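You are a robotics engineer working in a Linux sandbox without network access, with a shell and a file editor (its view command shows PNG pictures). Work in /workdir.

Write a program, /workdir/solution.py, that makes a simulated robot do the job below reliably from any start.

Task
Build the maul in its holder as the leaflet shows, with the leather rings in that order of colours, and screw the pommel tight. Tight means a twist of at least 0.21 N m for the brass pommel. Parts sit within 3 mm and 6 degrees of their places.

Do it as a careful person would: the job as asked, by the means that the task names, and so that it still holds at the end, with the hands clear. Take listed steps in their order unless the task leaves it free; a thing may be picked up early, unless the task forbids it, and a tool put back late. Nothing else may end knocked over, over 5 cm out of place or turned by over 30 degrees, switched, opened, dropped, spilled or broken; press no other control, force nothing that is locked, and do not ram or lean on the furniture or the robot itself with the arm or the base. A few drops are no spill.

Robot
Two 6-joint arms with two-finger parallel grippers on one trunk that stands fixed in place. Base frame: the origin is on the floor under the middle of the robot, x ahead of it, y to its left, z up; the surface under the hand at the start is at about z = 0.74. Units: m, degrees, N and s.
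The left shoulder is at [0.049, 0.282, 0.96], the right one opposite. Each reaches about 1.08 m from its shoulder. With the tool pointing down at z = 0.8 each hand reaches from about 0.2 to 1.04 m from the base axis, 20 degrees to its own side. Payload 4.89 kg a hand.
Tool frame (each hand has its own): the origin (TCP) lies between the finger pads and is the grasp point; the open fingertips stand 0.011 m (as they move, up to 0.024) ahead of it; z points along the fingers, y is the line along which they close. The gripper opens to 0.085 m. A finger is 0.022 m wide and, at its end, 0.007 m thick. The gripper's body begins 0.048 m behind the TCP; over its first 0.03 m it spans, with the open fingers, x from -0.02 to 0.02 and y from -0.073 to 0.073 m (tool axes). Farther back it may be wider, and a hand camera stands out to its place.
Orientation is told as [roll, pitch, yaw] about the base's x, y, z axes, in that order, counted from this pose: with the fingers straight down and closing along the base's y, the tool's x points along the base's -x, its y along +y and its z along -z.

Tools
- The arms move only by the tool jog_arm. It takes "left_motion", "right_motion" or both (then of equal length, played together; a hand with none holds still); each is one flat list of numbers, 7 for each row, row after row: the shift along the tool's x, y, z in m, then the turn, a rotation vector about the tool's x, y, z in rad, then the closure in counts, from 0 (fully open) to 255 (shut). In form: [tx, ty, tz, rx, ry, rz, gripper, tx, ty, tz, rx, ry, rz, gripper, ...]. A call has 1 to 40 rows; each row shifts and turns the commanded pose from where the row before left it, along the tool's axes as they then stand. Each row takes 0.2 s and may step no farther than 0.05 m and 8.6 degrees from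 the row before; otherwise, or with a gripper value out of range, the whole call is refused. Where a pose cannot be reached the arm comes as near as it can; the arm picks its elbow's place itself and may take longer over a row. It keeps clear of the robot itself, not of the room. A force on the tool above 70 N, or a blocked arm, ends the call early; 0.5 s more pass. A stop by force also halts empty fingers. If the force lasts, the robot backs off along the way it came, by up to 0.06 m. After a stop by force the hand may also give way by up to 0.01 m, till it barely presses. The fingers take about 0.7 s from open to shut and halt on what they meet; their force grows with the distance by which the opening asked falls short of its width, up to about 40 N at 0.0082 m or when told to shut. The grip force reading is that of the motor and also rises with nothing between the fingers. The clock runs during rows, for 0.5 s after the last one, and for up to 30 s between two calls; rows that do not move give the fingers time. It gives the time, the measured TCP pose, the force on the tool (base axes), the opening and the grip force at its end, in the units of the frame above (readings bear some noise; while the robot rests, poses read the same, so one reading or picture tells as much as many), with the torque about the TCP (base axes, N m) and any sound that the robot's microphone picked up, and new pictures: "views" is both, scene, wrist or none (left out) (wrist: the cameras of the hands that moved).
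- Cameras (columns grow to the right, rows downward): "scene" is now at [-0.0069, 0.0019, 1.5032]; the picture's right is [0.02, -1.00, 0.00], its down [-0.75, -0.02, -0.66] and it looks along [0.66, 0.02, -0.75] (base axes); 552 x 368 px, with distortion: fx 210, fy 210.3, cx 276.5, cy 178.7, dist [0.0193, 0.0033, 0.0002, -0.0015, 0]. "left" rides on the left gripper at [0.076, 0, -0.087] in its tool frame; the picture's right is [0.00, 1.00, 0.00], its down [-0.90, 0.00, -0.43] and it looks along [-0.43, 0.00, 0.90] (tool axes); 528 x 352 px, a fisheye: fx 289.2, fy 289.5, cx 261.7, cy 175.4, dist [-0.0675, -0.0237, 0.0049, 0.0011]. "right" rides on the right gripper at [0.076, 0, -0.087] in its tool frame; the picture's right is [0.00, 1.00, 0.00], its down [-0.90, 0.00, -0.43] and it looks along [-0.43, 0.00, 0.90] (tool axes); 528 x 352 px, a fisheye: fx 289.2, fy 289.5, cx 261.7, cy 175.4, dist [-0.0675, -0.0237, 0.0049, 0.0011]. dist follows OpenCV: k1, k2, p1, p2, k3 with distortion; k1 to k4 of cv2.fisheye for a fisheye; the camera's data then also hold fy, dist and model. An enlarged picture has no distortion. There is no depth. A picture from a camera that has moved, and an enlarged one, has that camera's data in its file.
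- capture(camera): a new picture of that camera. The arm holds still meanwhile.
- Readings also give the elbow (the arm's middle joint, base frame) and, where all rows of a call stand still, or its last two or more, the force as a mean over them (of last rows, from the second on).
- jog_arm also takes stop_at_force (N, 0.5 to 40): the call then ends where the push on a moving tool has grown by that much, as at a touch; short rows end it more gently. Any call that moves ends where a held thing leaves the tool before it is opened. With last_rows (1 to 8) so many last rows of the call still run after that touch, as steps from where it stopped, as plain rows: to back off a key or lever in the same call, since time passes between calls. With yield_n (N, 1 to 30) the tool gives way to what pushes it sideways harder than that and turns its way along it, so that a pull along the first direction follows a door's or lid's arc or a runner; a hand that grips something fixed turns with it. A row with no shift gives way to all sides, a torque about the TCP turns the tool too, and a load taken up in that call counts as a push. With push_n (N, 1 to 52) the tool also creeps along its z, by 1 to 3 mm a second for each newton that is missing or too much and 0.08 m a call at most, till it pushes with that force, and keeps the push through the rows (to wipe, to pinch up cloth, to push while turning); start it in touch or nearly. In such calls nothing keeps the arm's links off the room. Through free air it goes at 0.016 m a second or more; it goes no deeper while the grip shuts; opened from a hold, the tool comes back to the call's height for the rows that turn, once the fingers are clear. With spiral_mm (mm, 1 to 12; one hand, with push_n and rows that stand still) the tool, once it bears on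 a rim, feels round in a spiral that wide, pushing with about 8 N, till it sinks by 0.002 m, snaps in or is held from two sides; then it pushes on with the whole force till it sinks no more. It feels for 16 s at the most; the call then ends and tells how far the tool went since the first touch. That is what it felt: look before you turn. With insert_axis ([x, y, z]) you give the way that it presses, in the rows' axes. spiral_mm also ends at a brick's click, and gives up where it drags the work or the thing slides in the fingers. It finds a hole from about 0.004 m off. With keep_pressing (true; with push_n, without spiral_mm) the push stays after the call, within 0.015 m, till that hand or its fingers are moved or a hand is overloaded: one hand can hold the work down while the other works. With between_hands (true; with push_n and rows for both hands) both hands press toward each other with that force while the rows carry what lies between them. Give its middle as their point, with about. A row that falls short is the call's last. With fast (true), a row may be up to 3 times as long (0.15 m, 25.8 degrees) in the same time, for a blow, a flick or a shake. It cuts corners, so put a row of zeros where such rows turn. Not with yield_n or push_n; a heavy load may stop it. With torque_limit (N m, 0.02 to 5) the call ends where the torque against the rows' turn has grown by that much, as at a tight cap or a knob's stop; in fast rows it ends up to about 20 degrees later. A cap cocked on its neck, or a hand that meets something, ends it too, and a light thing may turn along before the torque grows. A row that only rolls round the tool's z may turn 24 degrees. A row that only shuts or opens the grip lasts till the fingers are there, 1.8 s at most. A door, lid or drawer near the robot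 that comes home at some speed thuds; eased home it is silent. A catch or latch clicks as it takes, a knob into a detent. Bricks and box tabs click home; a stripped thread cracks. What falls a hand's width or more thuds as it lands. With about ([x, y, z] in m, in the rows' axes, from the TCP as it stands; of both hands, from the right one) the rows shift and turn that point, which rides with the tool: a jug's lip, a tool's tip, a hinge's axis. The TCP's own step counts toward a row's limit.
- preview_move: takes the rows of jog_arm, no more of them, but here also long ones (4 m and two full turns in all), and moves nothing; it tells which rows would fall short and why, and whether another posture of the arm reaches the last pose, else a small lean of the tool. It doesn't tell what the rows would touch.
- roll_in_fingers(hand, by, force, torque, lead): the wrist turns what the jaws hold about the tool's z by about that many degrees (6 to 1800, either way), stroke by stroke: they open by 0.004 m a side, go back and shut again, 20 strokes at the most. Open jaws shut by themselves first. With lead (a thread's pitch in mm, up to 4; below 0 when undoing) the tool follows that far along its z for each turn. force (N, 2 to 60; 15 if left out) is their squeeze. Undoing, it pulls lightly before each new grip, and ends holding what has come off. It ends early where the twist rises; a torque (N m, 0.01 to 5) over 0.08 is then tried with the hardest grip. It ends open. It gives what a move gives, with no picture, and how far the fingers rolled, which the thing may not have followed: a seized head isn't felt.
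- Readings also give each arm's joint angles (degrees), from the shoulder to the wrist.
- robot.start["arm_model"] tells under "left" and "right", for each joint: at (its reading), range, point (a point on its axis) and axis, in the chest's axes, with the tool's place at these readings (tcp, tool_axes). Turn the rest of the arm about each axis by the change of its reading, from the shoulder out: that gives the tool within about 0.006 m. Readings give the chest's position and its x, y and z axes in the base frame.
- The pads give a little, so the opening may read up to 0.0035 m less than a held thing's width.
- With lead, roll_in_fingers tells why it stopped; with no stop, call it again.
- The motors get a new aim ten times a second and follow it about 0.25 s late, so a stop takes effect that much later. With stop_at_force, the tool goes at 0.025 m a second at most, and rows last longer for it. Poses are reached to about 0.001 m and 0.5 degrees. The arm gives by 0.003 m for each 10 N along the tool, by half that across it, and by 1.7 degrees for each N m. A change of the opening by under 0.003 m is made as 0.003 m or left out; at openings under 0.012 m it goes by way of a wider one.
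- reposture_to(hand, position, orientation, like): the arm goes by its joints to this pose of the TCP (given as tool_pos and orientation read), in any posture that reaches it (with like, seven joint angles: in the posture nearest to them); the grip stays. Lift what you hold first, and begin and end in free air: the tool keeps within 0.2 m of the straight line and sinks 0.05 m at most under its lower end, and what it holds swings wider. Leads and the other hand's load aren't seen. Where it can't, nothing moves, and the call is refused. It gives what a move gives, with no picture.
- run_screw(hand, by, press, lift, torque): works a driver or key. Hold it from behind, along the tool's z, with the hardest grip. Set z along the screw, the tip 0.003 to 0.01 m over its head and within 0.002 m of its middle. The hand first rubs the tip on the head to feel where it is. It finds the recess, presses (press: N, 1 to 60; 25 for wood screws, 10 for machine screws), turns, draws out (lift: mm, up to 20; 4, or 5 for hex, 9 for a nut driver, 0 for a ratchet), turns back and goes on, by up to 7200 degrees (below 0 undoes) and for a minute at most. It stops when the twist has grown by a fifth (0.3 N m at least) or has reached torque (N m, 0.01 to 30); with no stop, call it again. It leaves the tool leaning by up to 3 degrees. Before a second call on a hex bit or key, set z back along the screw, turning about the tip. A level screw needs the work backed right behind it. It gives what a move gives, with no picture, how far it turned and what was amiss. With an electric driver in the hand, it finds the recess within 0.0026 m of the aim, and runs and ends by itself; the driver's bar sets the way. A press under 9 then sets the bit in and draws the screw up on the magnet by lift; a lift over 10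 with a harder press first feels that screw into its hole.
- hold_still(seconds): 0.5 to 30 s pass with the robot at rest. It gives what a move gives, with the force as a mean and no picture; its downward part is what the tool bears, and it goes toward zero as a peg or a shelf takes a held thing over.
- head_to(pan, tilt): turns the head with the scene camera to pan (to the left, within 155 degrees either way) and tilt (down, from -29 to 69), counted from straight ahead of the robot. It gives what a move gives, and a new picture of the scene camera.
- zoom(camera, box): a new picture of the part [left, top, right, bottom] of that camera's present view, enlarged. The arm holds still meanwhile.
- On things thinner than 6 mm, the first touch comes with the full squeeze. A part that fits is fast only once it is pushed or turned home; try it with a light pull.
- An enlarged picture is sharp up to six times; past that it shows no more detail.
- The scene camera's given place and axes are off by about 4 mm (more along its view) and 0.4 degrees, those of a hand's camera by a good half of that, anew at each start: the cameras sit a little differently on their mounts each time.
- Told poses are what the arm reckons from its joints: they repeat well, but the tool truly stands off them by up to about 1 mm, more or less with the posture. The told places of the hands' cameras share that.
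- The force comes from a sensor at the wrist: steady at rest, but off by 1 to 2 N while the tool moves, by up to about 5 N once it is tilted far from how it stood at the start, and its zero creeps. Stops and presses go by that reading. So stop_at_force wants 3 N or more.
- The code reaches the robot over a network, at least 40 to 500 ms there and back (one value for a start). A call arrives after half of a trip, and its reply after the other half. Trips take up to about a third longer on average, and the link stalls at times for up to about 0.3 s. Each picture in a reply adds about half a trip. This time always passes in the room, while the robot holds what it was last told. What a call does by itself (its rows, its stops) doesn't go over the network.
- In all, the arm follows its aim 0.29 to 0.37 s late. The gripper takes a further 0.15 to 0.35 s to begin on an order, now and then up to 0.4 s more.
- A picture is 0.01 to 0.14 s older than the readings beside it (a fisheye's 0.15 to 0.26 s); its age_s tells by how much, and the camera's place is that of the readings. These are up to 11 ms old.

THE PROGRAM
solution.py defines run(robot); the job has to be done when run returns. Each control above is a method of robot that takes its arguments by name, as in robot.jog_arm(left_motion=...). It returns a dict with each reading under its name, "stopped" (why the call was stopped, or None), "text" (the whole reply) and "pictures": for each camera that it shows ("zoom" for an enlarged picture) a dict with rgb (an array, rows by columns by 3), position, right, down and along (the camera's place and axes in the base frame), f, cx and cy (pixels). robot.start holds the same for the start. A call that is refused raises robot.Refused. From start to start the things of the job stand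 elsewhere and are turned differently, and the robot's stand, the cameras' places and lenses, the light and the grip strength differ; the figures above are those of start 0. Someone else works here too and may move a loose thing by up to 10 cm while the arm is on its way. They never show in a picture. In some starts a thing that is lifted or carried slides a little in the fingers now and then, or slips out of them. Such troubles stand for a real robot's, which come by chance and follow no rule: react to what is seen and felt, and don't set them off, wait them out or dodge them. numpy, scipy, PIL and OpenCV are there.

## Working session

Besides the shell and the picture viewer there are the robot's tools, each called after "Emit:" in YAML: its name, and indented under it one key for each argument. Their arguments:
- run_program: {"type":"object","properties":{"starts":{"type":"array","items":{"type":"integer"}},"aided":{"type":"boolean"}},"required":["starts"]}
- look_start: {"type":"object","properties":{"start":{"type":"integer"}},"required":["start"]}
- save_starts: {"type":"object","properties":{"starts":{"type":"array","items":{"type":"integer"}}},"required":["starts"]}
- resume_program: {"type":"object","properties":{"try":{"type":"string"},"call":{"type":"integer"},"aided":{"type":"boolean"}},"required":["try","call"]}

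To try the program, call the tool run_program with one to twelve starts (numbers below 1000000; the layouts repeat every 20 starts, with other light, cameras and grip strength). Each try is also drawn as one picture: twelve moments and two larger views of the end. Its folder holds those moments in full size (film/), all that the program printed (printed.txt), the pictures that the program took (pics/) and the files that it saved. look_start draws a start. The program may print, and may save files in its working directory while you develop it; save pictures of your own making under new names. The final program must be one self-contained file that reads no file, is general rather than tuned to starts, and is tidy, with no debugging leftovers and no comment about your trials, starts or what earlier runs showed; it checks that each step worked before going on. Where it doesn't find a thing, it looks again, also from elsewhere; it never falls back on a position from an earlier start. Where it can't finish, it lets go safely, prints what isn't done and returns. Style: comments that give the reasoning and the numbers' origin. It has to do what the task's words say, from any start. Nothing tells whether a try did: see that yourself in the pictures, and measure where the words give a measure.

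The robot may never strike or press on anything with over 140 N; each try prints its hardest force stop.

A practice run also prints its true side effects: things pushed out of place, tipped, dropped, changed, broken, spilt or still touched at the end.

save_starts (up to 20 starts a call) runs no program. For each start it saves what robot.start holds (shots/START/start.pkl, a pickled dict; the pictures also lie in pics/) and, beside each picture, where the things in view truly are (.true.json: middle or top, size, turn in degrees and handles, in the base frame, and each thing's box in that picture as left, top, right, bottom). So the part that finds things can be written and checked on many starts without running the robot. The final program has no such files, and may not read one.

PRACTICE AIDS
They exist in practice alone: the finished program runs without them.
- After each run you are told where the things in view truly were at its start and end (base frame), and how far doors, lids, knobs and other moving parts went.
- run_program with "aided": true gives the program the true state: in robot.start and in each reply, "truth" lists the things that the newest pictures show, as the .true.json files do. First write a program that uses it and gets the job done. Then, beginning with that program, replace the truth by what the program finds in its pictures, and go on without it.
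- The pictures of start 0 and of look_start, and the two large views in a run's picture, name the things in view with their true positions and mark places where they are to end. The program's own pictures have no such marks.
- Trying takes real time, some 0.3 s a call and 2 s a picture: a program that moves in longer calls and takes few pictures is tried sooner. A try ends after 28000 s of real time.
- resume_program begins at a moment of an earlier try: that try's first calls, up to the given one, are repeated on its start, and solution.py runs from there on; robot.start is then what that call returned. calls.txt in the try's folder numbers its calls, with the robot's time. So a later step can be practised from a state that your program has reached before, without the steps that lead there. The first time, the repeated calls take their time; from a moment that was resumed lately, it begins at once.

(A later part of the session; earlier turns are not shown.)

```bash
cd /workdir && ./mk.sh && cat src/a_head.py src/b_shapes.py src/c_vision.py
```

```text
"""Build the stacked leather maul in its holder and screw the pommel tight.

The head camera finds the parts and whatever stands around them. A hand camera then measures
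each part before it is gripped. The fits are close (0.4 mm a side), so each part is lined up by
comparing it with the rod, or the rod with the socket, within the same picture: errors of the
cameras' and the arms' told places cancel that way. Parts are led down to their seats, not dropped.

Lengths are in m and angles in degrees. A hand's pose is [x, y, z, yaw, tilt]; at a positive tilt
the fingers lean towards the yaw's direction and the camera hangs underneath.
"""
import functools
import itertools
from dataclasses import dataclass, replace

import cv2
import numpy as np
from scipy import ndimage
from scipy.optimize import least_squares
from scipy.spatial.transform import Rotation

# ---- The kit, measured in close-up pictures ----------------------------------------------------
TABLE = 0.74                                  # from the robot's data
PLATE_SIDE, PLATE_HEIGHT = 0.110, 0.012       # the holder's wooden plate
SOCKET_WIDTH, SOCKET_DEPTH, SOCKET_FLATS = 0.072, 0.011, 0.0368
FOOT_FLATS, FOOT_HEIGHT = 0.036, 0.0125       # the rod's hexagonal brass foot
ROD_WIDTH, ROD_LENGTH, BORE = 0.010, 0.199, 0.0108
PITCH = 1.5                                   # mm, of the M10 thread
RING_HEIGHT = 0.011
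SIZE = {                                      # width, height
    "rod": (0.0416, ROD_LENGTH), "head": (0.054, 0.062), "ferrule": (0.039, 0.012),
    "black": (0.031, RING_HEIGHT), "brown": (0.034, RING_HEIGHT), "red": (0.036, RING_HEIGHT),
    "blue": (0.037, RING_HEIGHT), "pommel": (0.032, 0.024)}
# The leaflet's steps, from the bottom up.
ORDER = ["rod", "head", "ferrule", "black", "brown", "brown", "red", "blue", "red", "brown", "brown", "black",
         "pommel"]

RINGS = ("black", "brown", "red", "blue")
ONE_WAY_UP = ("rod", "pommel")                # the others are alike at both ends
NAME = {kind: kind + " ring" * (kind in RINGS) for kind in ORDER}
# Colours as logarithms against the bare table: brightness, red over green, green over blue.
COLOUR = {"black": (-1.45, 0.03, -0.02), "brown": (-1.05, 0.46, 0.33), "red": (-1.05, 1.05, 0.08),
          "blue": (-0.85, -0.45, -0.47), "head": (0.16, 0.0, 0.03), "holder": (-1.0, -0.03, -0.05),
          "ferrule": (-0.5, 0.22, 0.75), "rod": (-0.5, 0.21, 0.72), "pommel": (-0.35, 0.17, 0.56)}

X, Y, Z = np.eye(3)


class Trouble(Exception):
    """A step did not work out; the caller may try it again."""


SETBACKS = (Trouble, ValueError, cv2.error)       # the last two: a fit to a picture that shows something else


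def turn(axis, degrees):
    return Rotation.from_rotvec(np.radians(degrees) * np.asarray(axis, float)).as_matrix()


def unit(v):
    return v / (np.linalg.norm(v, axis=-1, keepdims=True) + 1e-12)


def span(a, b):
    """Distance of two places as seen from above."""
    return float(np.hypot(a[0] - b[0], a[1] - b[1]))


def tool_axes(yaw, tilt, roll=0.0):
    return turn(Z, yaw) @ turn(Y, -tilt) @ turn(X, roll) @ np.diag([-1.0, 1.0, -1.0])


def heading(yaw):
    return turn(Z, yaw)[:, 0]


def yaw_of(direction):
    return float(np.degrees(np.arctan2(direction[1], direction[0])))


def raised(pose, by):
    return pose + [0, 0, by, 0, 0]


def fingertip(width):
    """How far the tips stand ahead of the TCP: they swing on links of 57 mm, 11 mm ahead when open."""
    return np.sqrt(0.05715 ** 2 - (width / 2 - 0.0056) ** 2) - 0.0327


# ---- Shapes: what a thing's edges are, about the middle of its underside -------------------------
def circle(width, z, n=48):
    a = np.linspace(0, 2 * np.pi, n + 1)
    return np.stack([width / 2 * np.cos(a), width / 2 * np.sin(a), np.full(n + 1, z)], 1)


def hexagon(flats, z):
    return circle(flats * 2 / np.sqrt(3), z, 6) @ turn(Z, 30).T


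def lathe(*profile):
    return np.vstack([circle(width, z) for width, z in profile])


def block(xs, ys, zs):
    return np.array(list(itertools.product(xs, ys, zs)), float)


@dataclass
class Shape:
    body: np.ndarray = None      # points whose hull gives the outline
    lines: tuple = ()            # further edges, on its end faces
    hollow: np.ndarray = None    # points whose hull holds no usable edges
    cut: bool = False            # whether the thing goes on below the body's lowest points
    stem: "Shape" = None         # a second body that stands on the first


def bored(kind, chamfer=0.0, less=0.0):
    width, height = SIZE[kind][0] - less, SIZE[kind][1]
    face = width - 2 * chamfer
    return Shape(lathe((face, 0), (width, chamfer), (width, height - chamfer), (face, height)),
                 tuple(circle(across, z) for across in (BORE, face) for z in (0, height)))


SHAPE = {kind: bored(kind, less=0.0004) for kind in RINGS}        # blur eats that much of a dark thing's width
SHAPE["head"] = bored("head", 0.0025)
SHAPE["ferrule"] = bored("ferrule", 0.001)
SHAPE["pommel"] = Shape(lathe((0.029, 0), (0.0317, 0.0015), (0.0317, 0.016), (0.028, 0.0205), (0.020, 0.0232),
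                              (0.008, 0.024)), (circle(BORE, 0), circle(0.029, 0)))
FOOT = Shape(np.vstack([hexagon(FOOT_FLATS, 0), hexagon(FOOT_FLATS, FOOT_HEIGHT)]),
             (hexagon(FOOT_FLATS, FOOT_HEIGHT),), hollow=lathe((0.015, FOOT_HEIGHT), (0.022, ROD_LENGTH)))
SHAPE["rod"] = replace(FOOT, stem=Shape(lathe((ROD_WIDTH, FOOT_HEIGHT), (ROD_WIDTH, ROD_LENGTH)), cut=True))
SHAPE["holder"] = Shape(lathe((SOCKET_WIDTH, 0), (SOCKET_WIDTH, SOCKET_DEPTH)),      # the socket on its plate
                        (hexagon(SOCKET_FLATS, SOCKET_DEPTH),))


def rod_end(length):
    """So much of the rod's chamfered end, about the middle of its tip."""
    return Shape(lathe((0.008, 0), (0.0098, -0.001), (0.0098, -length)), (circle(0.008, 0),), cut=True)


def pad_edges(width):
    """The edges of the finger pads that a hand's own camera sees against the room (tool axes).

    A pad is 22 mm wide and 6.5 mm thick, and its corners are rounded by 5 mm.
    """
    tip, lines = fingertip(width), []
    for side in (1, -1):
        inner, outer = side * width / 2, side * (width / 2 + 0.0065)
        lines += [[[0.005, inner, tip], [-0.005, inner, tip]],
                  [[-0.011, inner, tip - 0.007], [-0.011, inner, tip - 0.030]],
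                  [[0.0101, inner + side * 0.001, tip - 0.0022], [0.0101, outer - side * 0.0005, tip - 0.0022]],
                  [[0.011, outer, tip - 0.0055], [0.011, outer, tip - 0.009]]]
    return Shape(lines=tuple(np.array(line) for line in lines))


def grip_width(kind):
    return ROD_WIDTH if kind == "rod" else SIZE[kind][0]


PLUMB = np.cos(np.radians(8))     # closing pads straighten a part that leans less than this


@dataclass(eq=False)
class Part:
    kind: str
    place: np.ndarray            # the middle of its underside
    axes: np.ndarray
    support: float = 1.0

    @property
    def upright(self):
        return self.axes[2, 2] > PLUMB

    @property
    def on_end(self):
        return abs(self.axes[2, 2]) > PLUMB

    @property
    def middle(self):
        """The middle of its bulk; of the rod, that of the foot."""
        return self.place + self.axes[:, 2] * self.cylinders()[0][2] / 2

    @property
    def lowest(self):
        return np.vstack(self.solids())[:, 2].min()

    def resting(self, spot, level=TABLE):
        """The part in the same attitude, with its middle over a spot and its lowest point at a level."""
        return replace(self, place=self.place + [*(spot - self.middle)[:2], level - self.lowest])

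    def settled(self):
        """The part standing exactly on end if it nearly does; one that is alike at both ends then counts as upright."""
        if not self.on_end:
            return self
        flipped = self.kind in ONE_WAY_UP and not self.upright
        axes = turn(Z, yaw_of(self.axes[:, 0])) @ turn(X, 180 * flipped)
        return replace(self, axes=axes, place=self.middle - axes[:, 2] * self.cylinders()[0][2] / 2)

    def cylinders(self):
        """Width, bottom and top of the cylinders that enclose it."""
        if self.kind == "holder":
            return [(PLATE_SIDE * np.sqrt(2), -PLATE_HEIGHT, 0), (SOCKET_WIDTH, 0, SOCKET_DEPTH)]
        if self.kind == "rod":
            return [(SIZE["rod"][0], 0, FOOT_HEIGHT), (ROD_WIDTH, 0, ROD_LENGTH)]
        return [(SIZE[self.kind][0], 0, SIZE[self.kind][1])]

    def solids(self, margin=0.0):
        return [self.place + lathe((width + 2 * margin, low - margin), (width + 2 * margin, top + margin)) @ self.axes.T
                for width, low, top in self.cylinders()]

    def distance(self, points):
        x, y, z = ((points - self.place) @ self.axes).T
        return np.min([np.hypot(np.maximum(np.hypot(x, y) - width / 2, 0), z - np.clip(z, low, top))
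                       for width, low, top in self.cylinders()], axis=0)


# ---- Measuring in pictures ----------------------------------------------------------------------
class View:
    """A picture with its camera; `axes` holds right, down and along as rows."""

    def __init__(self, picture):
        self.rgb, self.position = picture["rgb"], np.array(picture["position"], float)
        u, _, v = np.linalg.svd([picture["right"], picture["down"], picture["along"]])
        self.axes = u @ v
        self.focal = np.array([picture["f"], picture.get("fy", picture["f"])])
        self.centre = np.array([picture["cx"], picture["cy"]])
        self.size = np.array(self.rgb.shape[1::-1])
        self.fisheye, self.dist = picture.get("model") == "fisheye", picture.get("dist")
        # Scaled by the bright parts, so that one threshold for edges suits any light.
        self.image = self.rgb.astype(np.float32) / np.float32(np.percentile(self.rgb, 85) + 10)

    def project(self, points):
        q = (points - self.position) @ self.axes.T
        flat = q[..., :2] / np.maximum(q[..., 2:], 1e-3)
        if self.dist is not None:
            r = np.linalg.norm(flat, axis=-1, keepdims=True) + 1e-9
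            t = np.arctan(r) if self.fisheye else r
            flat = flat * t * (1 + self.dist[0] * t ** 2 + self.dist[1] * t ** 4) / r
        return self.centre + self.focal * flat

    def shows(self, pixels, margin=3):
        return np.all((pixels >= margin) & (pixels <= self.size - 1 - margin), axis=-1)

    def pixel_size(self, point):
        return float(max((point - self.position) @ self.axes[2], 0.01) / self.focal[0])

    def across(self, point):
        """The level direction that lies across the line of sight to a point."""
        return unit(np.cross(Z, point - self.position))

    def colours(self):
        """The picture in the terms of COLOUR; most of what lies round the middle is bare table."""
        smooth = cv2.GaussianBlur(self.rgb.astype(np.float32), (0, 0), 1.0) + 4
        pixels = smooth[::4, ::4].reshape(-1, 3)
        light = pixels.sum(1)
        white = np.median(pixels[light >= np.percentile(light, 35)], axis=0)
        return np.log(smooth / white) @ np.float32([[1 / 3, 1, 0], [1 / 3, -1, 1], [1 / 3, 0, -1]])

    def colour(self, points):
        return np.median(sample(self.colours(), self.project(points)), axis=0)

    def cover(self, solids, margin=0):
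        """Mask of the pixels that these convex solids (each a set of points) take up."""
        mask = np.zeros(self.rgb.shape[:2], np.uint8)
        for solid in solids:
            hull = cv2.convexHull(np.clip(self.project(solid), -1e4, 1e4).round().astype(np.int32))
            cv2.fillConvexPoly(mask, hull, 1)
            if margin:
                cv2.polylines(mask, [hull], True, 1, 2 * margin)
        return mask > 0


def sample(image, pixels):
    """The image's values at these pixels; they are folded into rows, as OpenCV limits a map's sides."""
    count = pixels.size // 2
    folded = np.resize(pixels.astype(np.float32), (count // 1024 + 1, 1024, 2))
    values = cv2.remap(image, folded, None, cv2.INTER_LINEAR, borderMode=cv2.BORDER_REPLICATE)
    return values.reshape(-1, *image.shape[2:])[:count].reshape(pixels.shape[:-1] + image.shape[2:])


def edge_points(view, shape, place, axes, hidden):
    """Points on the shape's visible edges, in its own axes, and the edges' normals in the picture."""
    lines = []
    if shape.body is not None:
        hull = cv2.convexHull(view.project(place + shape.body @ axes.T).astype(np.float32), returnPoints=False)
        lines.append(shape.body[np.append(hull, hull[0])])
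    eye = (view.position - place) @ axes[:, 2]
    for line in shape.lines:       # an end face shows only from beyond that end
        if shape.body is None or (eye - line[0, 2]) * np.sign(line[0, 2] - shape.body[:, 2].mean()) > 0.005:
            lines.append(line)
    drawn = [view.project(place + line @ axes.T) for line in lines]
    lengths = [np.append(0, np.cumsum(np.linalg.norm(np.diff(d, axis=0), axis=1))) for d in drawn]
    spacing = sum(length[-1] for length in lengths) / 200
    points, normals = [], []
    for line, pixels, length in zip(lines, drawn, lengths):
        at = np.arange(spacing / 2, length[-1], spacing)
        piece = np.searchsorted(length, at) - 1
        points.append(np.stack([np.interp(at, length, line[:, k]) for k in range(3)], 1))
        normals.append(unit(pixels[piece + 1] - pixels[piece])[:, ::-1] * [1, -1])
    points, normals = np.vstack(points), np.vstack(normals)
    pixels = view.project(place + points @ axes.T)
    keep = view.shows(pixels)
    if shape.cut:
        keep &= points[:, 2] > shape.body[:, 2].min() + 0.0005
    solids = list(hidden) + ([] if shape.hollow is None else [place + shape.hollow @ axes.T])
    column, row = pixels[keep].round().astype(int).T
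    keep[keep] = ~view.cover(solids, 2)[row, column]
    if shape.stem:
        more_points, more_normals = edge_points(view, shape.stem, place, axes, hidden)
        return np.vstack([points[keep], more_points]), np.vstack([normals[keep], more_normals])
    return points[keep], normals[keep]


def nearest_edges(smooth, pixels, normals, reach):
    """For each pixel the clearest step in colour along its normal: how far off, and how clear (0 to 1)."""
    offsets = np.arange(-reach - 1.5, reach + 1.6, 0.5)
    beside = normals[:, None, None, ::-1] * [1, -1] * np.arange(-2, 3)[:, None]
    profile = sample(smooth, pixels[:, None, None] + normals[:, None, None] * offsets[:, None, None] + beside).mean(2)
    slope = np.linalg.norm(profile[:, 3:] - profile[:, :-3], axis=2) / 1.5
    offsets = offsets[2:-2][:slope.shape[1] - 2] + 0.25
    before, here, after = slope[:, :-2], slope[:, 1:-1], slope[:, 2:]
    peaks = (here > before) & (here >= after)
    best = np.argmax(peaks * here * np.exp(-(offsets / reach) ** 2), 1)
    before, here, after, found = (a[np.arange(len(best)), best] for a in (before, here, after, peaks))
    between = 0.25 * (before - after) / np.minimum(before - 2 * here + after, -1e-9)
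    # Grain gives slopes up to about 0.01 a pixel; a real edge has 0.04 or more.
    return offsets[best] + found * between, found * np.clip((here - 0.008) / 0.03, 0, 1)


@dataclass
class Fit:
    place: np.ndarray
    axes: np.ndarray
    support: float       # the share of the shape's visible edges that the picture bears out


def locate(view, shape, place, axes, shifts, turns=(), hidden=()):
    """Fit a shape to the edges in a picture, beginning at a guessed place and attitude.

    `shifts` and `turns` list (direction, how far the guess may be off). The first two shifts and
    the first turn are searched on a grid; then all are refined by robust least squares.
    """
    reach = np.array([r for _, r in [*shifts, *turns]], float)
    shift_axes = np.array([a for a, _ in shifts])
    turn_axes = np.array([a for a, _ in turns]).reshape(-1, 3)

    def posed(x):
        x = x * reach
        return place + x[:len(shifts)] @ shift_axes, turn(x[len(shifts):] @ turn_axes, 1) @ axes

    def drawn(x, points):
        p, a = posed(x)
        return view.project(p + points @ a.T)

    pixel = view.pixel_size(place)
    step = max(1.5, reach[:2].max() / pixel / 22)
    blurred = cv2.GaussianBlur(view.image, (0, 0), 0.7 * step)
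    slopes = [cv2.Sobel(blurred, cv2.CV_32F, *d) * np.float32(step / 8) for d in ((1, 0), (0, 1))]
    ticks = [np.linspace(-1, 1, 2 * int(np.ceil(r / pixel / step)) + 1) for r in reach[:2]]
    grid = np.array(list(itertools.product(*ticks)))
    sweep = 0
    if turns:
        outline = np.vstack(shape.lines) if shape.body is None else (shape.stem or shape).body
        lever = np.linalg.norm(outline, axis=1).mean()
        sweep = min(8, int(np.radians(reach[len(shifts)]) * lever / pixel / step / 2))
    x, best = np.zeros(len(reach)), -1.0
    for share in np.arange(-sweep, sweep + 1) / max(sweep, 1):
        candidate = np.zeros(len(reach))
        candidate[len(shifts):len(shifts) + 1] = share
        p, a = posed(candidate)
        points, normals = (v[::2] for v in edge_points(view, shape, p, a, hidden))
        if len(points) < 8:
            continue
        pixels = view.project(p + ((grid * reach[:2]) @ shift_axes[:2])[:, None] + points @ a.T)
        along = sum(sample(s, pixels) * n[:, None] for s, n in zip(slopes, normals.T))
        # The square root lets many faint edges count for more than a few strong ones of other things.
        score = (np.sqrt(np.minimum(np.linalg.norm(along, axis=2), 0.25)) * view.shows(pixels)).mean(1)
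        if score.max() > best:
            best, candidate[:2] = score.max(), grid[score.argmax()]
            x = candidate
    smooth = cv2.GaussianBlur(view.image, (0, 0), 0.9)
    for search in (2 * step + 2, step + 2, 3, 2.5):
        points, normals = edge_points(view, shape, *posed(x), hidden)
        if len(points) < 16:
            return Fit(place, axes, 0.0)
        pixels = drawn(x, points)
        offsets, clear = nearest_edges(smooth, pixels, normals, np.ceil(search))

        def misfit(x):
            return np.sum((drawn(x, points) - pixels) * normals, 1) - offsets

        x = least_squares(lambda x: np.append(clear * misfit(x), 2 * x), x, loss="soft_l1",
                          f_scale=max(0.5, search / 8), max_nfev=20).x
    close = np.abs(misfit(x)) < max(1.2, 0.00025 / pixel)
    return Fit(*posed(x), float(np.mean(close * (clear > 0.2))))
```

```bash
cd /workdir && cat src/d_arm.py src/e_survey.py
```

```text
# ---- An arm with its hand and camera --------------------------------------------------------------
class Link:
    """The line to the robot; it keeps the newest readings."""

    def __init__(self, robot):
        self.robot, self.readings = robot, dict(robot.start)

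    def call(self, tool, **arguments):
        try:
            reply = getattr(self.robot, tool)(**arguments)
        except self.robot.Refused as refusal:
            raise Trouble(f"{tool} was refused: {refusal}") from None
        self.readings.update(reply)
        return reply

    def zoom(self, name, camera, points, least):
        """An enlarged picture round the points; `least` is the width in pixels of the sharpest one."""
        pixels = camera.project(np.asarray(points))
        half = np.minimum(np.maximum(np.ptp(pixels, axis=0), least) / 2, camera.size / 2)
        middle = np.clip((pixels.min(0) + pixels.max(0)) / 2, half, camera.size - half)
        box = [int(round(v)) for v in (*(middle - half), *(middle + half))]
        return View(self.call("zoom", camera=name, box=box)["pictures"]["zoom"])


def stations(poses, step):
    """Poses along straight lines, no farther apart than `step` and 8 degrees (a row may turn 8.6)."""
    for a, b in zip(poses, poses[1:]):
        n = max(1, int(np.ceil(max(np.linalg.norm((b - a)[:3]) / step, np.linalg.norm((b - a)[3:]) / 8))))
        yield from (a + (b - a) * k / n for k in range(1, n + 1))


class Arm:
    def __init__(self, link, name):
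        self.link, self.name, self.side = link, name, 1 if name == "left" else -1
        self.closure, self.aim, self.aim_axes = 0, self.position, self.axes
        self.load = None                          # the part in the fingers, in the tool's axes
        self.camera = View(link.readings["pictures"][name])
        self.mount = (self.camera.position - self.position) @ self.axes, self.camera.axes @ self.axes
        self.camera_error = np.zeros(3)           # in the camera's own axes
        model = link.readings["arm_model"][name]
        chest, chest_axes = np.array(link.readings["chest position"]), np.array(link.readings["chest axes"])
        self.real = [k for k, axis in enumerate(model["axis"]) if any(axis)]    # one entry is a blank
        self.rest, self.limits = (np.array(model[key])[self.real] for key in ("at", "range"))
        self.pivots = chest + np.array(model["point"])[self.real] @ chest_axes
        self.hinges = unit(np.array(model["axis"])[self.real] @ chest_axes)
        self.rest_tool, self.rest_yaw = (self.position, self.axes), self.reading("orientation")[2]

    def reading(self, key):
        return np.array(self.link.readings[f"{self.name}_{key}"], float)

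    @property
    def position(self):
        return self.reading("tool_pos")

    @property
    def axes(self):
        roll, pitch, yaw = self.reading("orientation")
        return tool_axes(yaw, -pitch, roll)

    @property
    def pose(self):
        _, pitch, yaw = self.reading("orientation")
        return np.array([*self.position, yaw + 360 * round((self.wound(self.joints) - yaw) / 360), -pitch])

    def wound(self, joints):
        """Roughly the hand's yaw, counted on past half a turn, so that the joints unwind the right way."""
        return self.rest_yaw + (joints - self.rest) @ self.hinges[:, 2]

    def is_at(self, pose):
        return np.all(np.abs(self.pose - pose) < [0.005, 0.005, 0.005, 1, 1])

    @property
    def wrist(self):
        """The last joint's angle, counted about the tool's z; the two arms count it opposite ways."""
        return self.joints[5] * np.sign(self.hinges[5] @ self.rest_tool[1][:, 2])

    @property
    def opening(self):
        return float(self.reading("grip_width"))

    @property
    def twist(self):
        """The torque with which the hand turns about its z."""
        return float(-self.reading("ft_torque") @ self.axes[:, 2])

    @property
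    def joints(self):
        return self.reading("joint angles")[self.real]

    @property
    def carried(self):
        return Part(self.load.kind, self.position + self.axes @ self.load.place, self.axes @ self.load.axes)

    def note_load(self, part):
        self.load = Part(part.kind, (part.place - self.position) @ self.axes, self.axes.T @ part.axes)

    def grip(self, part):
        """Shut the fingers on a part with their full force, which they have from 8.2 mm short of its width."""
        self.jog([], grip_width(part.kind) - 0.009)
        axis, closing = part.axes[:, 2], self.axes[:, 1]
        # The pads turn its axis square to the line along which they close.
        square = turn(np.cross(closing, axis), np.degrees(axis @ closing)) @ part.axes
        self.note_load(replace(part, axes=square))

    def holds(self):
        """Whether the fingers still stand as far apart as their load is wide (the pads give by 3.5 mm)."""
        return self.load is not None and -0.0045 < self.opening - grip_width(self.load.kind) < 0.002

    def pose_for(self, place, yaw):
        """The pose that holds the load upright at a place."""
        up = self.load.axes[:, 2]
        tilt = np.degrees(np.arctan2(-up[0], -up[2]))
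        return np.array([*(place - tool_axes(yaw, tilt) @ self.load.place), yaw, tilt])

    def free_length(self):
        """How far the rod may stand up through the load before it meets the gripper's body or the box on it."""
        lengths = np.arange(0, 0.25, 0.001)
        x, _, z = (self.load.place + lengths[:, None] * self.load.axes[:, 2]).T
        meets = (z < -0.045) & (x > -0.028) | (z < -0.081) & (x > -0.06)
        return lengths[np.argmax(meets)] if meets.any() else np.inf

    def chain(self, joints):
        """The joints' pivots and axes and the tool's place and axes, for these joint angles."""
        steps = Rotation.from_rotvec(np.radians(joints - self.rest)[:, None] * self.hinges).as_matrix()
        turned, moved, pivots, hinges = np.eye(3), np.zeros(3), [], []
        for pivot, hinge, step in zip(self.pivots, self.hinges, steps):
            pivots.append(turned @ pivot + moved)
            hinges.append(turned @ hinge)
            turned, moved = turned @ step, moved + turned @ (pivot - step @ pivot)
        return np.array(pivots), np.array(hinges), turned @ self.rest_tool[0] + moved, turned @ self.rest_tool[1]

    def solve(self, pose, joints):
        """Joint angles for a pose, by Newton steps from the given ones; None if it is out of easy reach."""
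        goal, behind = tool_axes(*pose[3:]), pose[3] - self.wound(joints)
        if abs(behind) > 60:
            joints = joints + np.eye(6)[5] * behind * self.hinges[5, 2]
        for _ in range(25):
            pivots, hinges, position, axes = self.chain(joints)
            error = np.append(pose[:3] - position, Rotation.from_matrix(goal @ axes.T).as_rotvec())
            if np.abs(error).max() < 5e-4:
                # Keep off the stops, a stretched elbow and a straight wrist: the arm loses its way there.
                inside = np.all((joints > self.limits[:, 0] + 6) & (joints < self.limits[:, 1] - 6))
                return joints if inside and joints[2] > 14 and 20 < joints[4] < 160 else None
            jacobian = np.hstack([np.cross(hinges, position - pivots), hinges]).T
            step = np.degrees(np.linalg.solve(jacobian.T @ jacobian + 1e-5 * np.eye(6), jacobian.T @ error))
            joints = joints + step * min(1, 25 / np.abs(step).max())
        return None

    def spheres(self, joints, opening):
        """Middles and radii of spheres that enclose the forearm, the hand and its load."""
        pivots, _, position, axes = self.chain(joints)
        tip, half = fingertip(opening), opening / 2
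        finger = [(0.005, half + 0.003, tip - 0.006, 0.007), (-0.005, half + 0.003, tip - 0.006, 0.007),
                  (0, half + 0.006, tip - 0.02, 0.012), (0, half + 0.013, tip - 0.045, 0.018),
                  (0, 0.046, -0.068, 0.026)]
        hand = np.array([*finger, *[(x, -y, z, r) for x, y, z, r in finger],
                         (0, 0, -0.07, 0.025), (0, 0, -0.115, 0.04), (0, 0, -0.165, 0.042),    # body
                         (-0.038, 0, -0.101, 0.026), (0.08, 0, -0.099, 0.026),                  # box, camera
                         (0, 0, -0.242, 0.062)])                                                # wrist
        if self.load:
            width, height = SIZE[self.load.kind]
            hand = np.vstack([hand, *[[*(self.load.place + self.load.axes[:, 2] * z), width / 2 if z < 0.07 else 0.01]
                                      for z in np.arange(min(width, height) / 2, height, 0.03)]])
        links = np.vstack([np.linspace(pivots[4], pivots[3], 3), np.linspace(pivots[3], pivots[2], 6)[1:]])
        return np.vstack([position + hand[:, :3] @ axes.T, links]), np.append(hand[:, 3], [0.06] * len(links))

    def distance(self, spheres):
        """How far spheres keep from this arm, less 10 mm for the error of the two arms' models."""
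        middles, radii = self.spheres(self.joints, self.opening)
        return np.min(np.linalg.norm(spheres[0][:, None] - middles, axis=2) - spheres[1][:, None] - radii) - 0.01

    def jog(self, rows, opening=None, **options):
        """Play rows of shifts and turns, after bringing the fingers to an opening if one is given.

        A still row at the end lets the arm come to rest for a picture. Gives the reason of a stop.
        """
        if opening is not None:
            self.closure = int(np.clip(round(255 * (1 - opening / 0.085)), 0, 255))
            rows = [np.zeros(6), np.zeros(6), *rows]
        rows = [[*row, self.closure] for row in [*rows, np.zeros(6)]]
        for first in range(0, len(rows), 40):
            motion = [float(v) for row in rows[first:first + 40] for v in row]
            try:
                reply = self.link.call("jog_arm", **{f"{self.name}_motion": motion}, **options)
            except Trouble:
                self.aim, self.aim_axes = self.position, self.axes
                raise
            if reply["stopped"]:
                break
        # Rows count from the commanded pose, which is not told. It is tracked and drawn part of the
        # way towards the readings, which scatter round it by 0.3 mm and 0.2 degrees from move to
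        # move; after the arm has been stopped or turned aside it is set to them.
        off = self.position - self.aim
        self.aim = self.aim + off * (1.0 if reply["stopped"] or np.linalg.norm(off) > 0.0015 else 0.4)
        off = Rotation.from_matrix(self.aim_axes.T @ self.axes).as_rotvec(degrees=True)
        self.aim_axes = self.aim_axes @ turn(off, 1.0 if np.linalg.norm(off) > 0.7 else 0.25)
        return reply["stopped"]

    def follow(self, poses, opening=None):
        """Move through the poses along straight lines, and make sure that the last was reached."""
        for _ in range(2):        # half a degree in the tracked attitude puts the end of a long way 5 mm off
            rows = []
            for pose in stations([self.pose, *poses], 0.03 if self.load else 0.04):
                axes = tool_axes(*pose[3:])
                turned = Rotation.from_matrix(self.aim_axes.T @ axes).as_rotvec()
                n = int(np.linalg.norm(turned) / np.radians(8.5)) + 1        # a stop may have left the hand askew
                rows += [np.append((pose[:3] - self.aim) @ self.aim_axes, turned) / n] * n
                self.aim, self.aim_axes = pose[:3], axes
            stopped = self.jog(rows, opening)
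            miss = np.linalg.norm(self.position - poses[-1][:3])
            if miss < 0.005 and not stopped:
                return
            if stopped or miss > 0.015 or np.linalg.norm(self.reading("wrist_force")) > 12:     # do not push on
                break
            poses, opening = poses[-1:], None
        raise Trouble(f"the {self.name} arm fell short: {stopped or 'blocked, or out of reach'}")

    def feel(self, legs, force=5.0):
        """Move straight from goal to goal, each (place, length of a row), until something is touched.

        The arm stops 0.3 s late, so rows of about 1 mm are used where a touch is to be expected.
        """
        rows = []
        for goal, step in legs:
            way, self.aim = goal - self.aim, goal
            n = max(1, int(np.ceil(np.linalg.norm(way) / step)))
            rows += [[*way @ self.aim_axes / n, 0, 0, 0]] * n
        return self.jog(rows, stop_at_force=force)

    def roll(self, degrees, pitch=0.0, **options):
        """Turn about the tool's z, following a thread of this pitch (mm); such a row may turn 24 degrees."""
        n, sink = int(abs(degrees) / 23) + 1, pitch / 1000 * degrees / 360
        self.aim, self.aim_axes = self.aim + self.aim_axes[:, 2] * sink, self.aim_axes @ turn(Z, degrees)
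        return self.jog([[0, 0, sink / n, 0, 0, np.radians(degrees / n)]] * n, **options)

    def look(self, points):
        """An enlarged picture of these points by the hand's camera, with its place corrected."""
        self.camera.position = self.position + self.axes @ self.mount[0]
        self.camera.axes = self.mount[1] @ self.axes.T
        view = self.link.zoom(self.name, self.camera, points, 88)      # 528 / 6: sharp up to six times
        view.position = view.position + self.camera_error @ view.axes
        return view

    def fingers(self):
        """The two fingers, pads and links, as solids that hide things in a picture."""
        width, tip = self.opening, fingertip(self.opening)
        solids = []
        for side in (1, -1):
            inner = side * width / 2
            solids += [block((-0.012, 0.012), (inner, inner + side * 0.008), (tip + 0.001, tip - 0.04)),
                       block((-0.009, 0.009), (inner, inner + side * 0.015), (tip - 0.005, tip - 0.04)),
                       block((-0.018, 0.018), (inner, inner + side * 0.035), (tip - 0.036, -0.09))]
        return [self.position + solid @ self.axes.T for solid in solids]

    def calibrate(self):
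        """Find the camera's true place from where it sees the finger pads, until two openings agree on it."""
        agreed = False
        for width in (0.03, 0.055, 0.04, 0.065, 0.02, 0.045):      # a narrow one first: it is fitted more surely
            self.jog([], width)
            corners = block((-0.02, 0.02), (-width / 2 - 0.014, width / 2 + 0.014), (-0.012, 0.03))
            view = self.look(self.position + corners @ self.axes.T)
            sight, level = unit(self.position + self.axes[:, 2] * 0.015 - view.position), self.axes[:, 1]
            fit = max((locate(view, pad_edges(self.opening), self.position + sight * depth, self.axes,
                              [(level, 0.008), (np.cross(sight, level), 0.008), (sight, 0.008)], [(sight, 0.3)])
                       for depth in (0, -0.005, 0.005)), key=lambda fit: fit.support)
            if fit.support > 0.75:
                error = view.axes @ (self.position - fit.place)
                if agreed and np.linalg.norm(error) < 0.0012:
                    self.camera_error = self.camera_error + error / 2
                    return
                self.camera_error, agreed = self.camera_error + error, True
        print(f"The {self.name} camera did not make out its fingers well; its measures may be a little off.")


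# ---- Finding the parts and what stands round them -------------------------------------------------
AREA = (0.27, 0.96, -0.48, 0.48)      # x from, to, y from, to: the part of the bench that the hands can reach
LEVELS = (0.0, PLATE_HEIGHT, PLATE_HEIGHT + SOCKET_DEPTH)
CHANCE = 0.65           # a whole part bears out 0.8 or more of its edges; other things seldom reach this much


def likeness(colours, kind):
    """1 for the kind's own colour, 0 for others. Brightness counts less, as it depends on the shade."""
    return np.exp(-np.sum(((colours - np.float32(COLOUR[kind])) / np.float32([0.7, 0.25, 0.28])) ** 2, -1))


def top_face(kind):
    """Points on the face that looks up, halfway between its bore and its rim."""
    width, height = {"rod": (0.026, FOOT_HEIGHT), "holder": (0.057, SOCKET_DEPTH), "pommel": (0.018, 0.02)}.get(
        kind) or (0.66 * SIZE[kind][0], SIZE[kind][1])
    return circle(width, height, 12)[1:]


def fitted(view, part, reach, hidden=()):
    """The part as the picture shows it. One on end keeps its level; any other may lean on something."""
    sight, close = unit(part.middle - view.position), view.pixel_size(part.middle) < 0.0004
    if part.on_end:
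        turns, depth = [(Z, 30)] * (part.kind in ("rod", "holder")), [(sight, 0.004)] * close
    else:
        ahead = heading(yaw_of(part.axes[:, 2]))
        turns, depth = [(Z, 15), (np.cross(Z, ahead), 15), (ahead, 10)], [(sight, 0.015)]
    fit = locate(view, SHAPE[part.kind], part.place, part.axes, [(X, reach), (Y, reach), *depth], turns, hidden)
    seen = Part(part.kind, fit.place, fit.axes, fit.support).settled()
    # From close by, the apparent size tells the distance to about 3 mm. Needing more speaks against the fit.
    farther = (seen.lowest - part.lowest if part.on_end else min(0.0, seen.lowest - TABLE)) / sight[2]
    seen.place, seen.support = seen.place - sight * farther, seen.support - 50 * max(0.0, abs(farther) - 0.003)
    if part.kind == "head":      # a fifth of its outline is lost against the equally pale table
        seen.support = min(1.0, seen.support / 0.8)
    return seen


def ways_to_lie(part):
    """Attitudes in which a part may have come to rest here, close enough together for a fit to reach any other."""
    leans = {"rod": [0], "head": [0, 9, 18, 72, 81, 90], "pommel": [0, 18, 54, 90, 126, 162, 180]}.get(
        part.kind, [0, 18, 42, 66, 90])
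    ways = []
    for lean in leans:        # on end it may also stand on the holder's plate or socket
        for yaw, up in itertools.product(range(0, 360, 30), [0.004]) if lean % 180 else itertools.product([0], LEVELS):
            ways.append(replace(part, axes=turn(Z, yaw) @ turn(Y, lean)).resting(part.middle, TABLE + up))
    return ways


def peaks(score, least):
    """Flat indices of a map's eight highest peaks above a level; they lie at least five cells apart."""
    found = np.flatnonzero((score == ndimage.maximum_filter(score, 9)) & (score > least))
    return found[np.argsort(-score.ravel()[found])][:8]


def sightings(view, kinds, area):
    """Upright parts of these kinds within an area (x from, to, y from, to): by colour, then by outline."""
    colours, found = view.colours(), []
    xs, ys = np.arange(*area[:2], 0.003), np.arange(*area[2:], 0.003)
    for kind in kinds:
        level = TABLE + PLATE_HEIGHT * (kind == "holder")
        grid, face = block(xs, ys, [level]), top_face(kind)
        middle = face.mean(0)
        alike = likeness(colours, kind)
        score = sample(alike, view.project(grid[:, None] + face)).mean(1)
        if kind == "head":       # as pale as the table, so it is told by its dark bore
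            bright = sample(colours[..., 0].copy(), view.project(grid[:, None] + np.vstack([middle, face[::3]])))
            score *= np.clip(bright[:, 1:].min(1) - bright[:, 0], 0, 1)
        else:                    # the colour must end at the rim
            score -= 0.7 * sample(alike, view.project(grid[:, None] + middle + 2.2 * (face - middle))).mean(1)
        score = (score * view.shows(view.project(grid + middle))).reshape(len(xs), len(ys))
        found += [fitted(view, Part(kind, grid[peak], np.eye(3)), 0.007) for peak in peaks(score, 0.25)]
    return [part for part in found if part.support > CHANCE]


def new_edges(view, before, known):
    """How strongly each pixel shows an edge that an earlier picture lacks, the known things aside."""
    def edges(image):
        smooth = cv2.GaussianBlur(image, (0, 0), 0.8)
        return np.linalg.norm(np.dstack([cv2.Sobel(smooth, cv2.CV_32F, *d) / 8 for d in ((1, 0), (0, 1))]), axis=2)

    # The margins allow for grain, and the root for pale parts on the pale table.
    new = np.sqrt(np.maximum(edges(view.image) - 1.3 * ndimage.maximum_filter(edges(before.image), 3) - 0.004, 0))
    new[view.cover([solid for thing in known for solid in thing.solids(0.004)], 2)] = 0
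    return new


def spots(view, image, width):
    """Places, at the height of a lying part's middle, where an image has bright patches of about this width."""
    xs, ys = np.arange(*AREA[:2], 0.003), np.arange(*AREA[2:], 0.003)
    grid = block(xs, ys, [TABLE + 0.018])
    score = ndimage.gaussian_filter(sample(image, view.project(grid)).reshape(len(xs), len(ys)), width / 0.006)
    return grid[peaks(score, 0.3 * score.max())]


def fallen_rod(view, new):
    """The rod as it most likely lies: where new edges run on from a patch of brass. None if there is no such patch.

    Its shiny shaft has no clear outline to fit. This is good to about 7 mm, half the room between open fingers.
    """
    band = cv2.GaussianBlur(new, (0, 0), 0.003 / view.pixel_size(np.array([0.6, 0, TABLE])))
    brass = likeness(view.colours(), "rod") * (ndimage.maximum_filter(band, 9) > 0.1)
    attitudes = [turn(Z, yaw) @ turn(Y, 94) for yaw in range(360)]        # resting on its foot and its tip

    def evidence(rod):
        shaft = rod.place + np.outer(np.linspace(0.03, 0.19, 33), rod.axes[:, 2])
        return np.sort(sample(band, view.project(shaft)))[5:20].mean()    # the fainter half, less what may be hidden

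    return max((Part("rod", foot - axes[:, 2] * FOOT_HEIGHT / 2, axes) for foot in spots(view, brass, 0.012)
                for axes in attitudes), key=evidence, default=None)


def best_sightings(seen, wanted):
    """The clearest sightings, no more of a kind than are wanted and only one to a place."""
    wanted, parts = list(wanted), []
    # The rod has the better claim to its place, as its foot also passes for the ferrule.
    for part in sorted(seen, key=lambda part: -part.support - 0.25 * (part.kind == "rod")):
        if part.kind in wanted and all(span(part.place, other.place) > 0.025 for other in parts):
            wanted.remove(part.kind)
            parts.append(part)
    return parts


def clutter(view, known):
    """Mask of what is neither bare table nor one of the known things.

    A leaflet is as pale as the table but is covered in print, so marks that lie near
    each other are merged; thin lines that are left over, like the table's edge, are no obstacle.
    """
    colours, grey = view.colours(), np.log(view.rgb.astype(np.float32).mean(2) + 20)
    fine = cv2.GaussianBlur(grey, (0, 0), 1.6) - cv2.GaussianBlur(grey, (0, 0), 0.6)
    lines = fine > 3.8 * np.median(np.abs(fine))         # darker than their sides by more than the grain
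    marks = lines | (np.hypot(colours[..., 1], colours[..., 2]) > 0.22) | (colours[..., 0] < -1.2)
    marks &= ~view.cover([solid for thing in known for solid in thing.solids(0.003)], 2)
    pixel = view.pixel_size(np.array([0.75, 0, TABLE]))

    def oval(width, height):
        return cv2.getStructuringElement(cv2.MORPH_ELLIPSE, (int(width / pixel) | 1, int(height / pixel) | 1))

    merged = ndimage.binary_fill_holes(cv2.morphologyEx(marks.astype(np.uint8), cv2.MORPH_CLOSE, oval(0.08, 0.025)))
    return cv2.morphologyEx(merged.astype(np.uint8), cv2.MORPH_OPEN, oval(0.018, 0.018))


CELL, MAP_CORNER, MAP_CELLS = 0.008, np.array([0.28, -0.64, TABLE]), (105, 161, 55)


def room_map(view, mask):
    """For each cell over the bench, the distance to anything that may stand there.

    One picture gives no depth, but what stands on the table reaches no higher than its patch in
    the picture does, and nothing on this bench is taller than a leaflet (0.27 m).
    """
    cells = MAP_CORNER + CELL * np.moveaxis(np.indices(MAP_CELLS), 0, -1)
    covered = sample(mask.astype(np.float32), view.project(cells)) > 0.5
    taken = np.logical_and.accumulate(covered, axis=2) & (cells[..., 2] < TABLE + 0.27)
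    return (ndimage.distance_transform_edt(~taken) - ndimage.distance_transform_edt(taken)) * CELL
```

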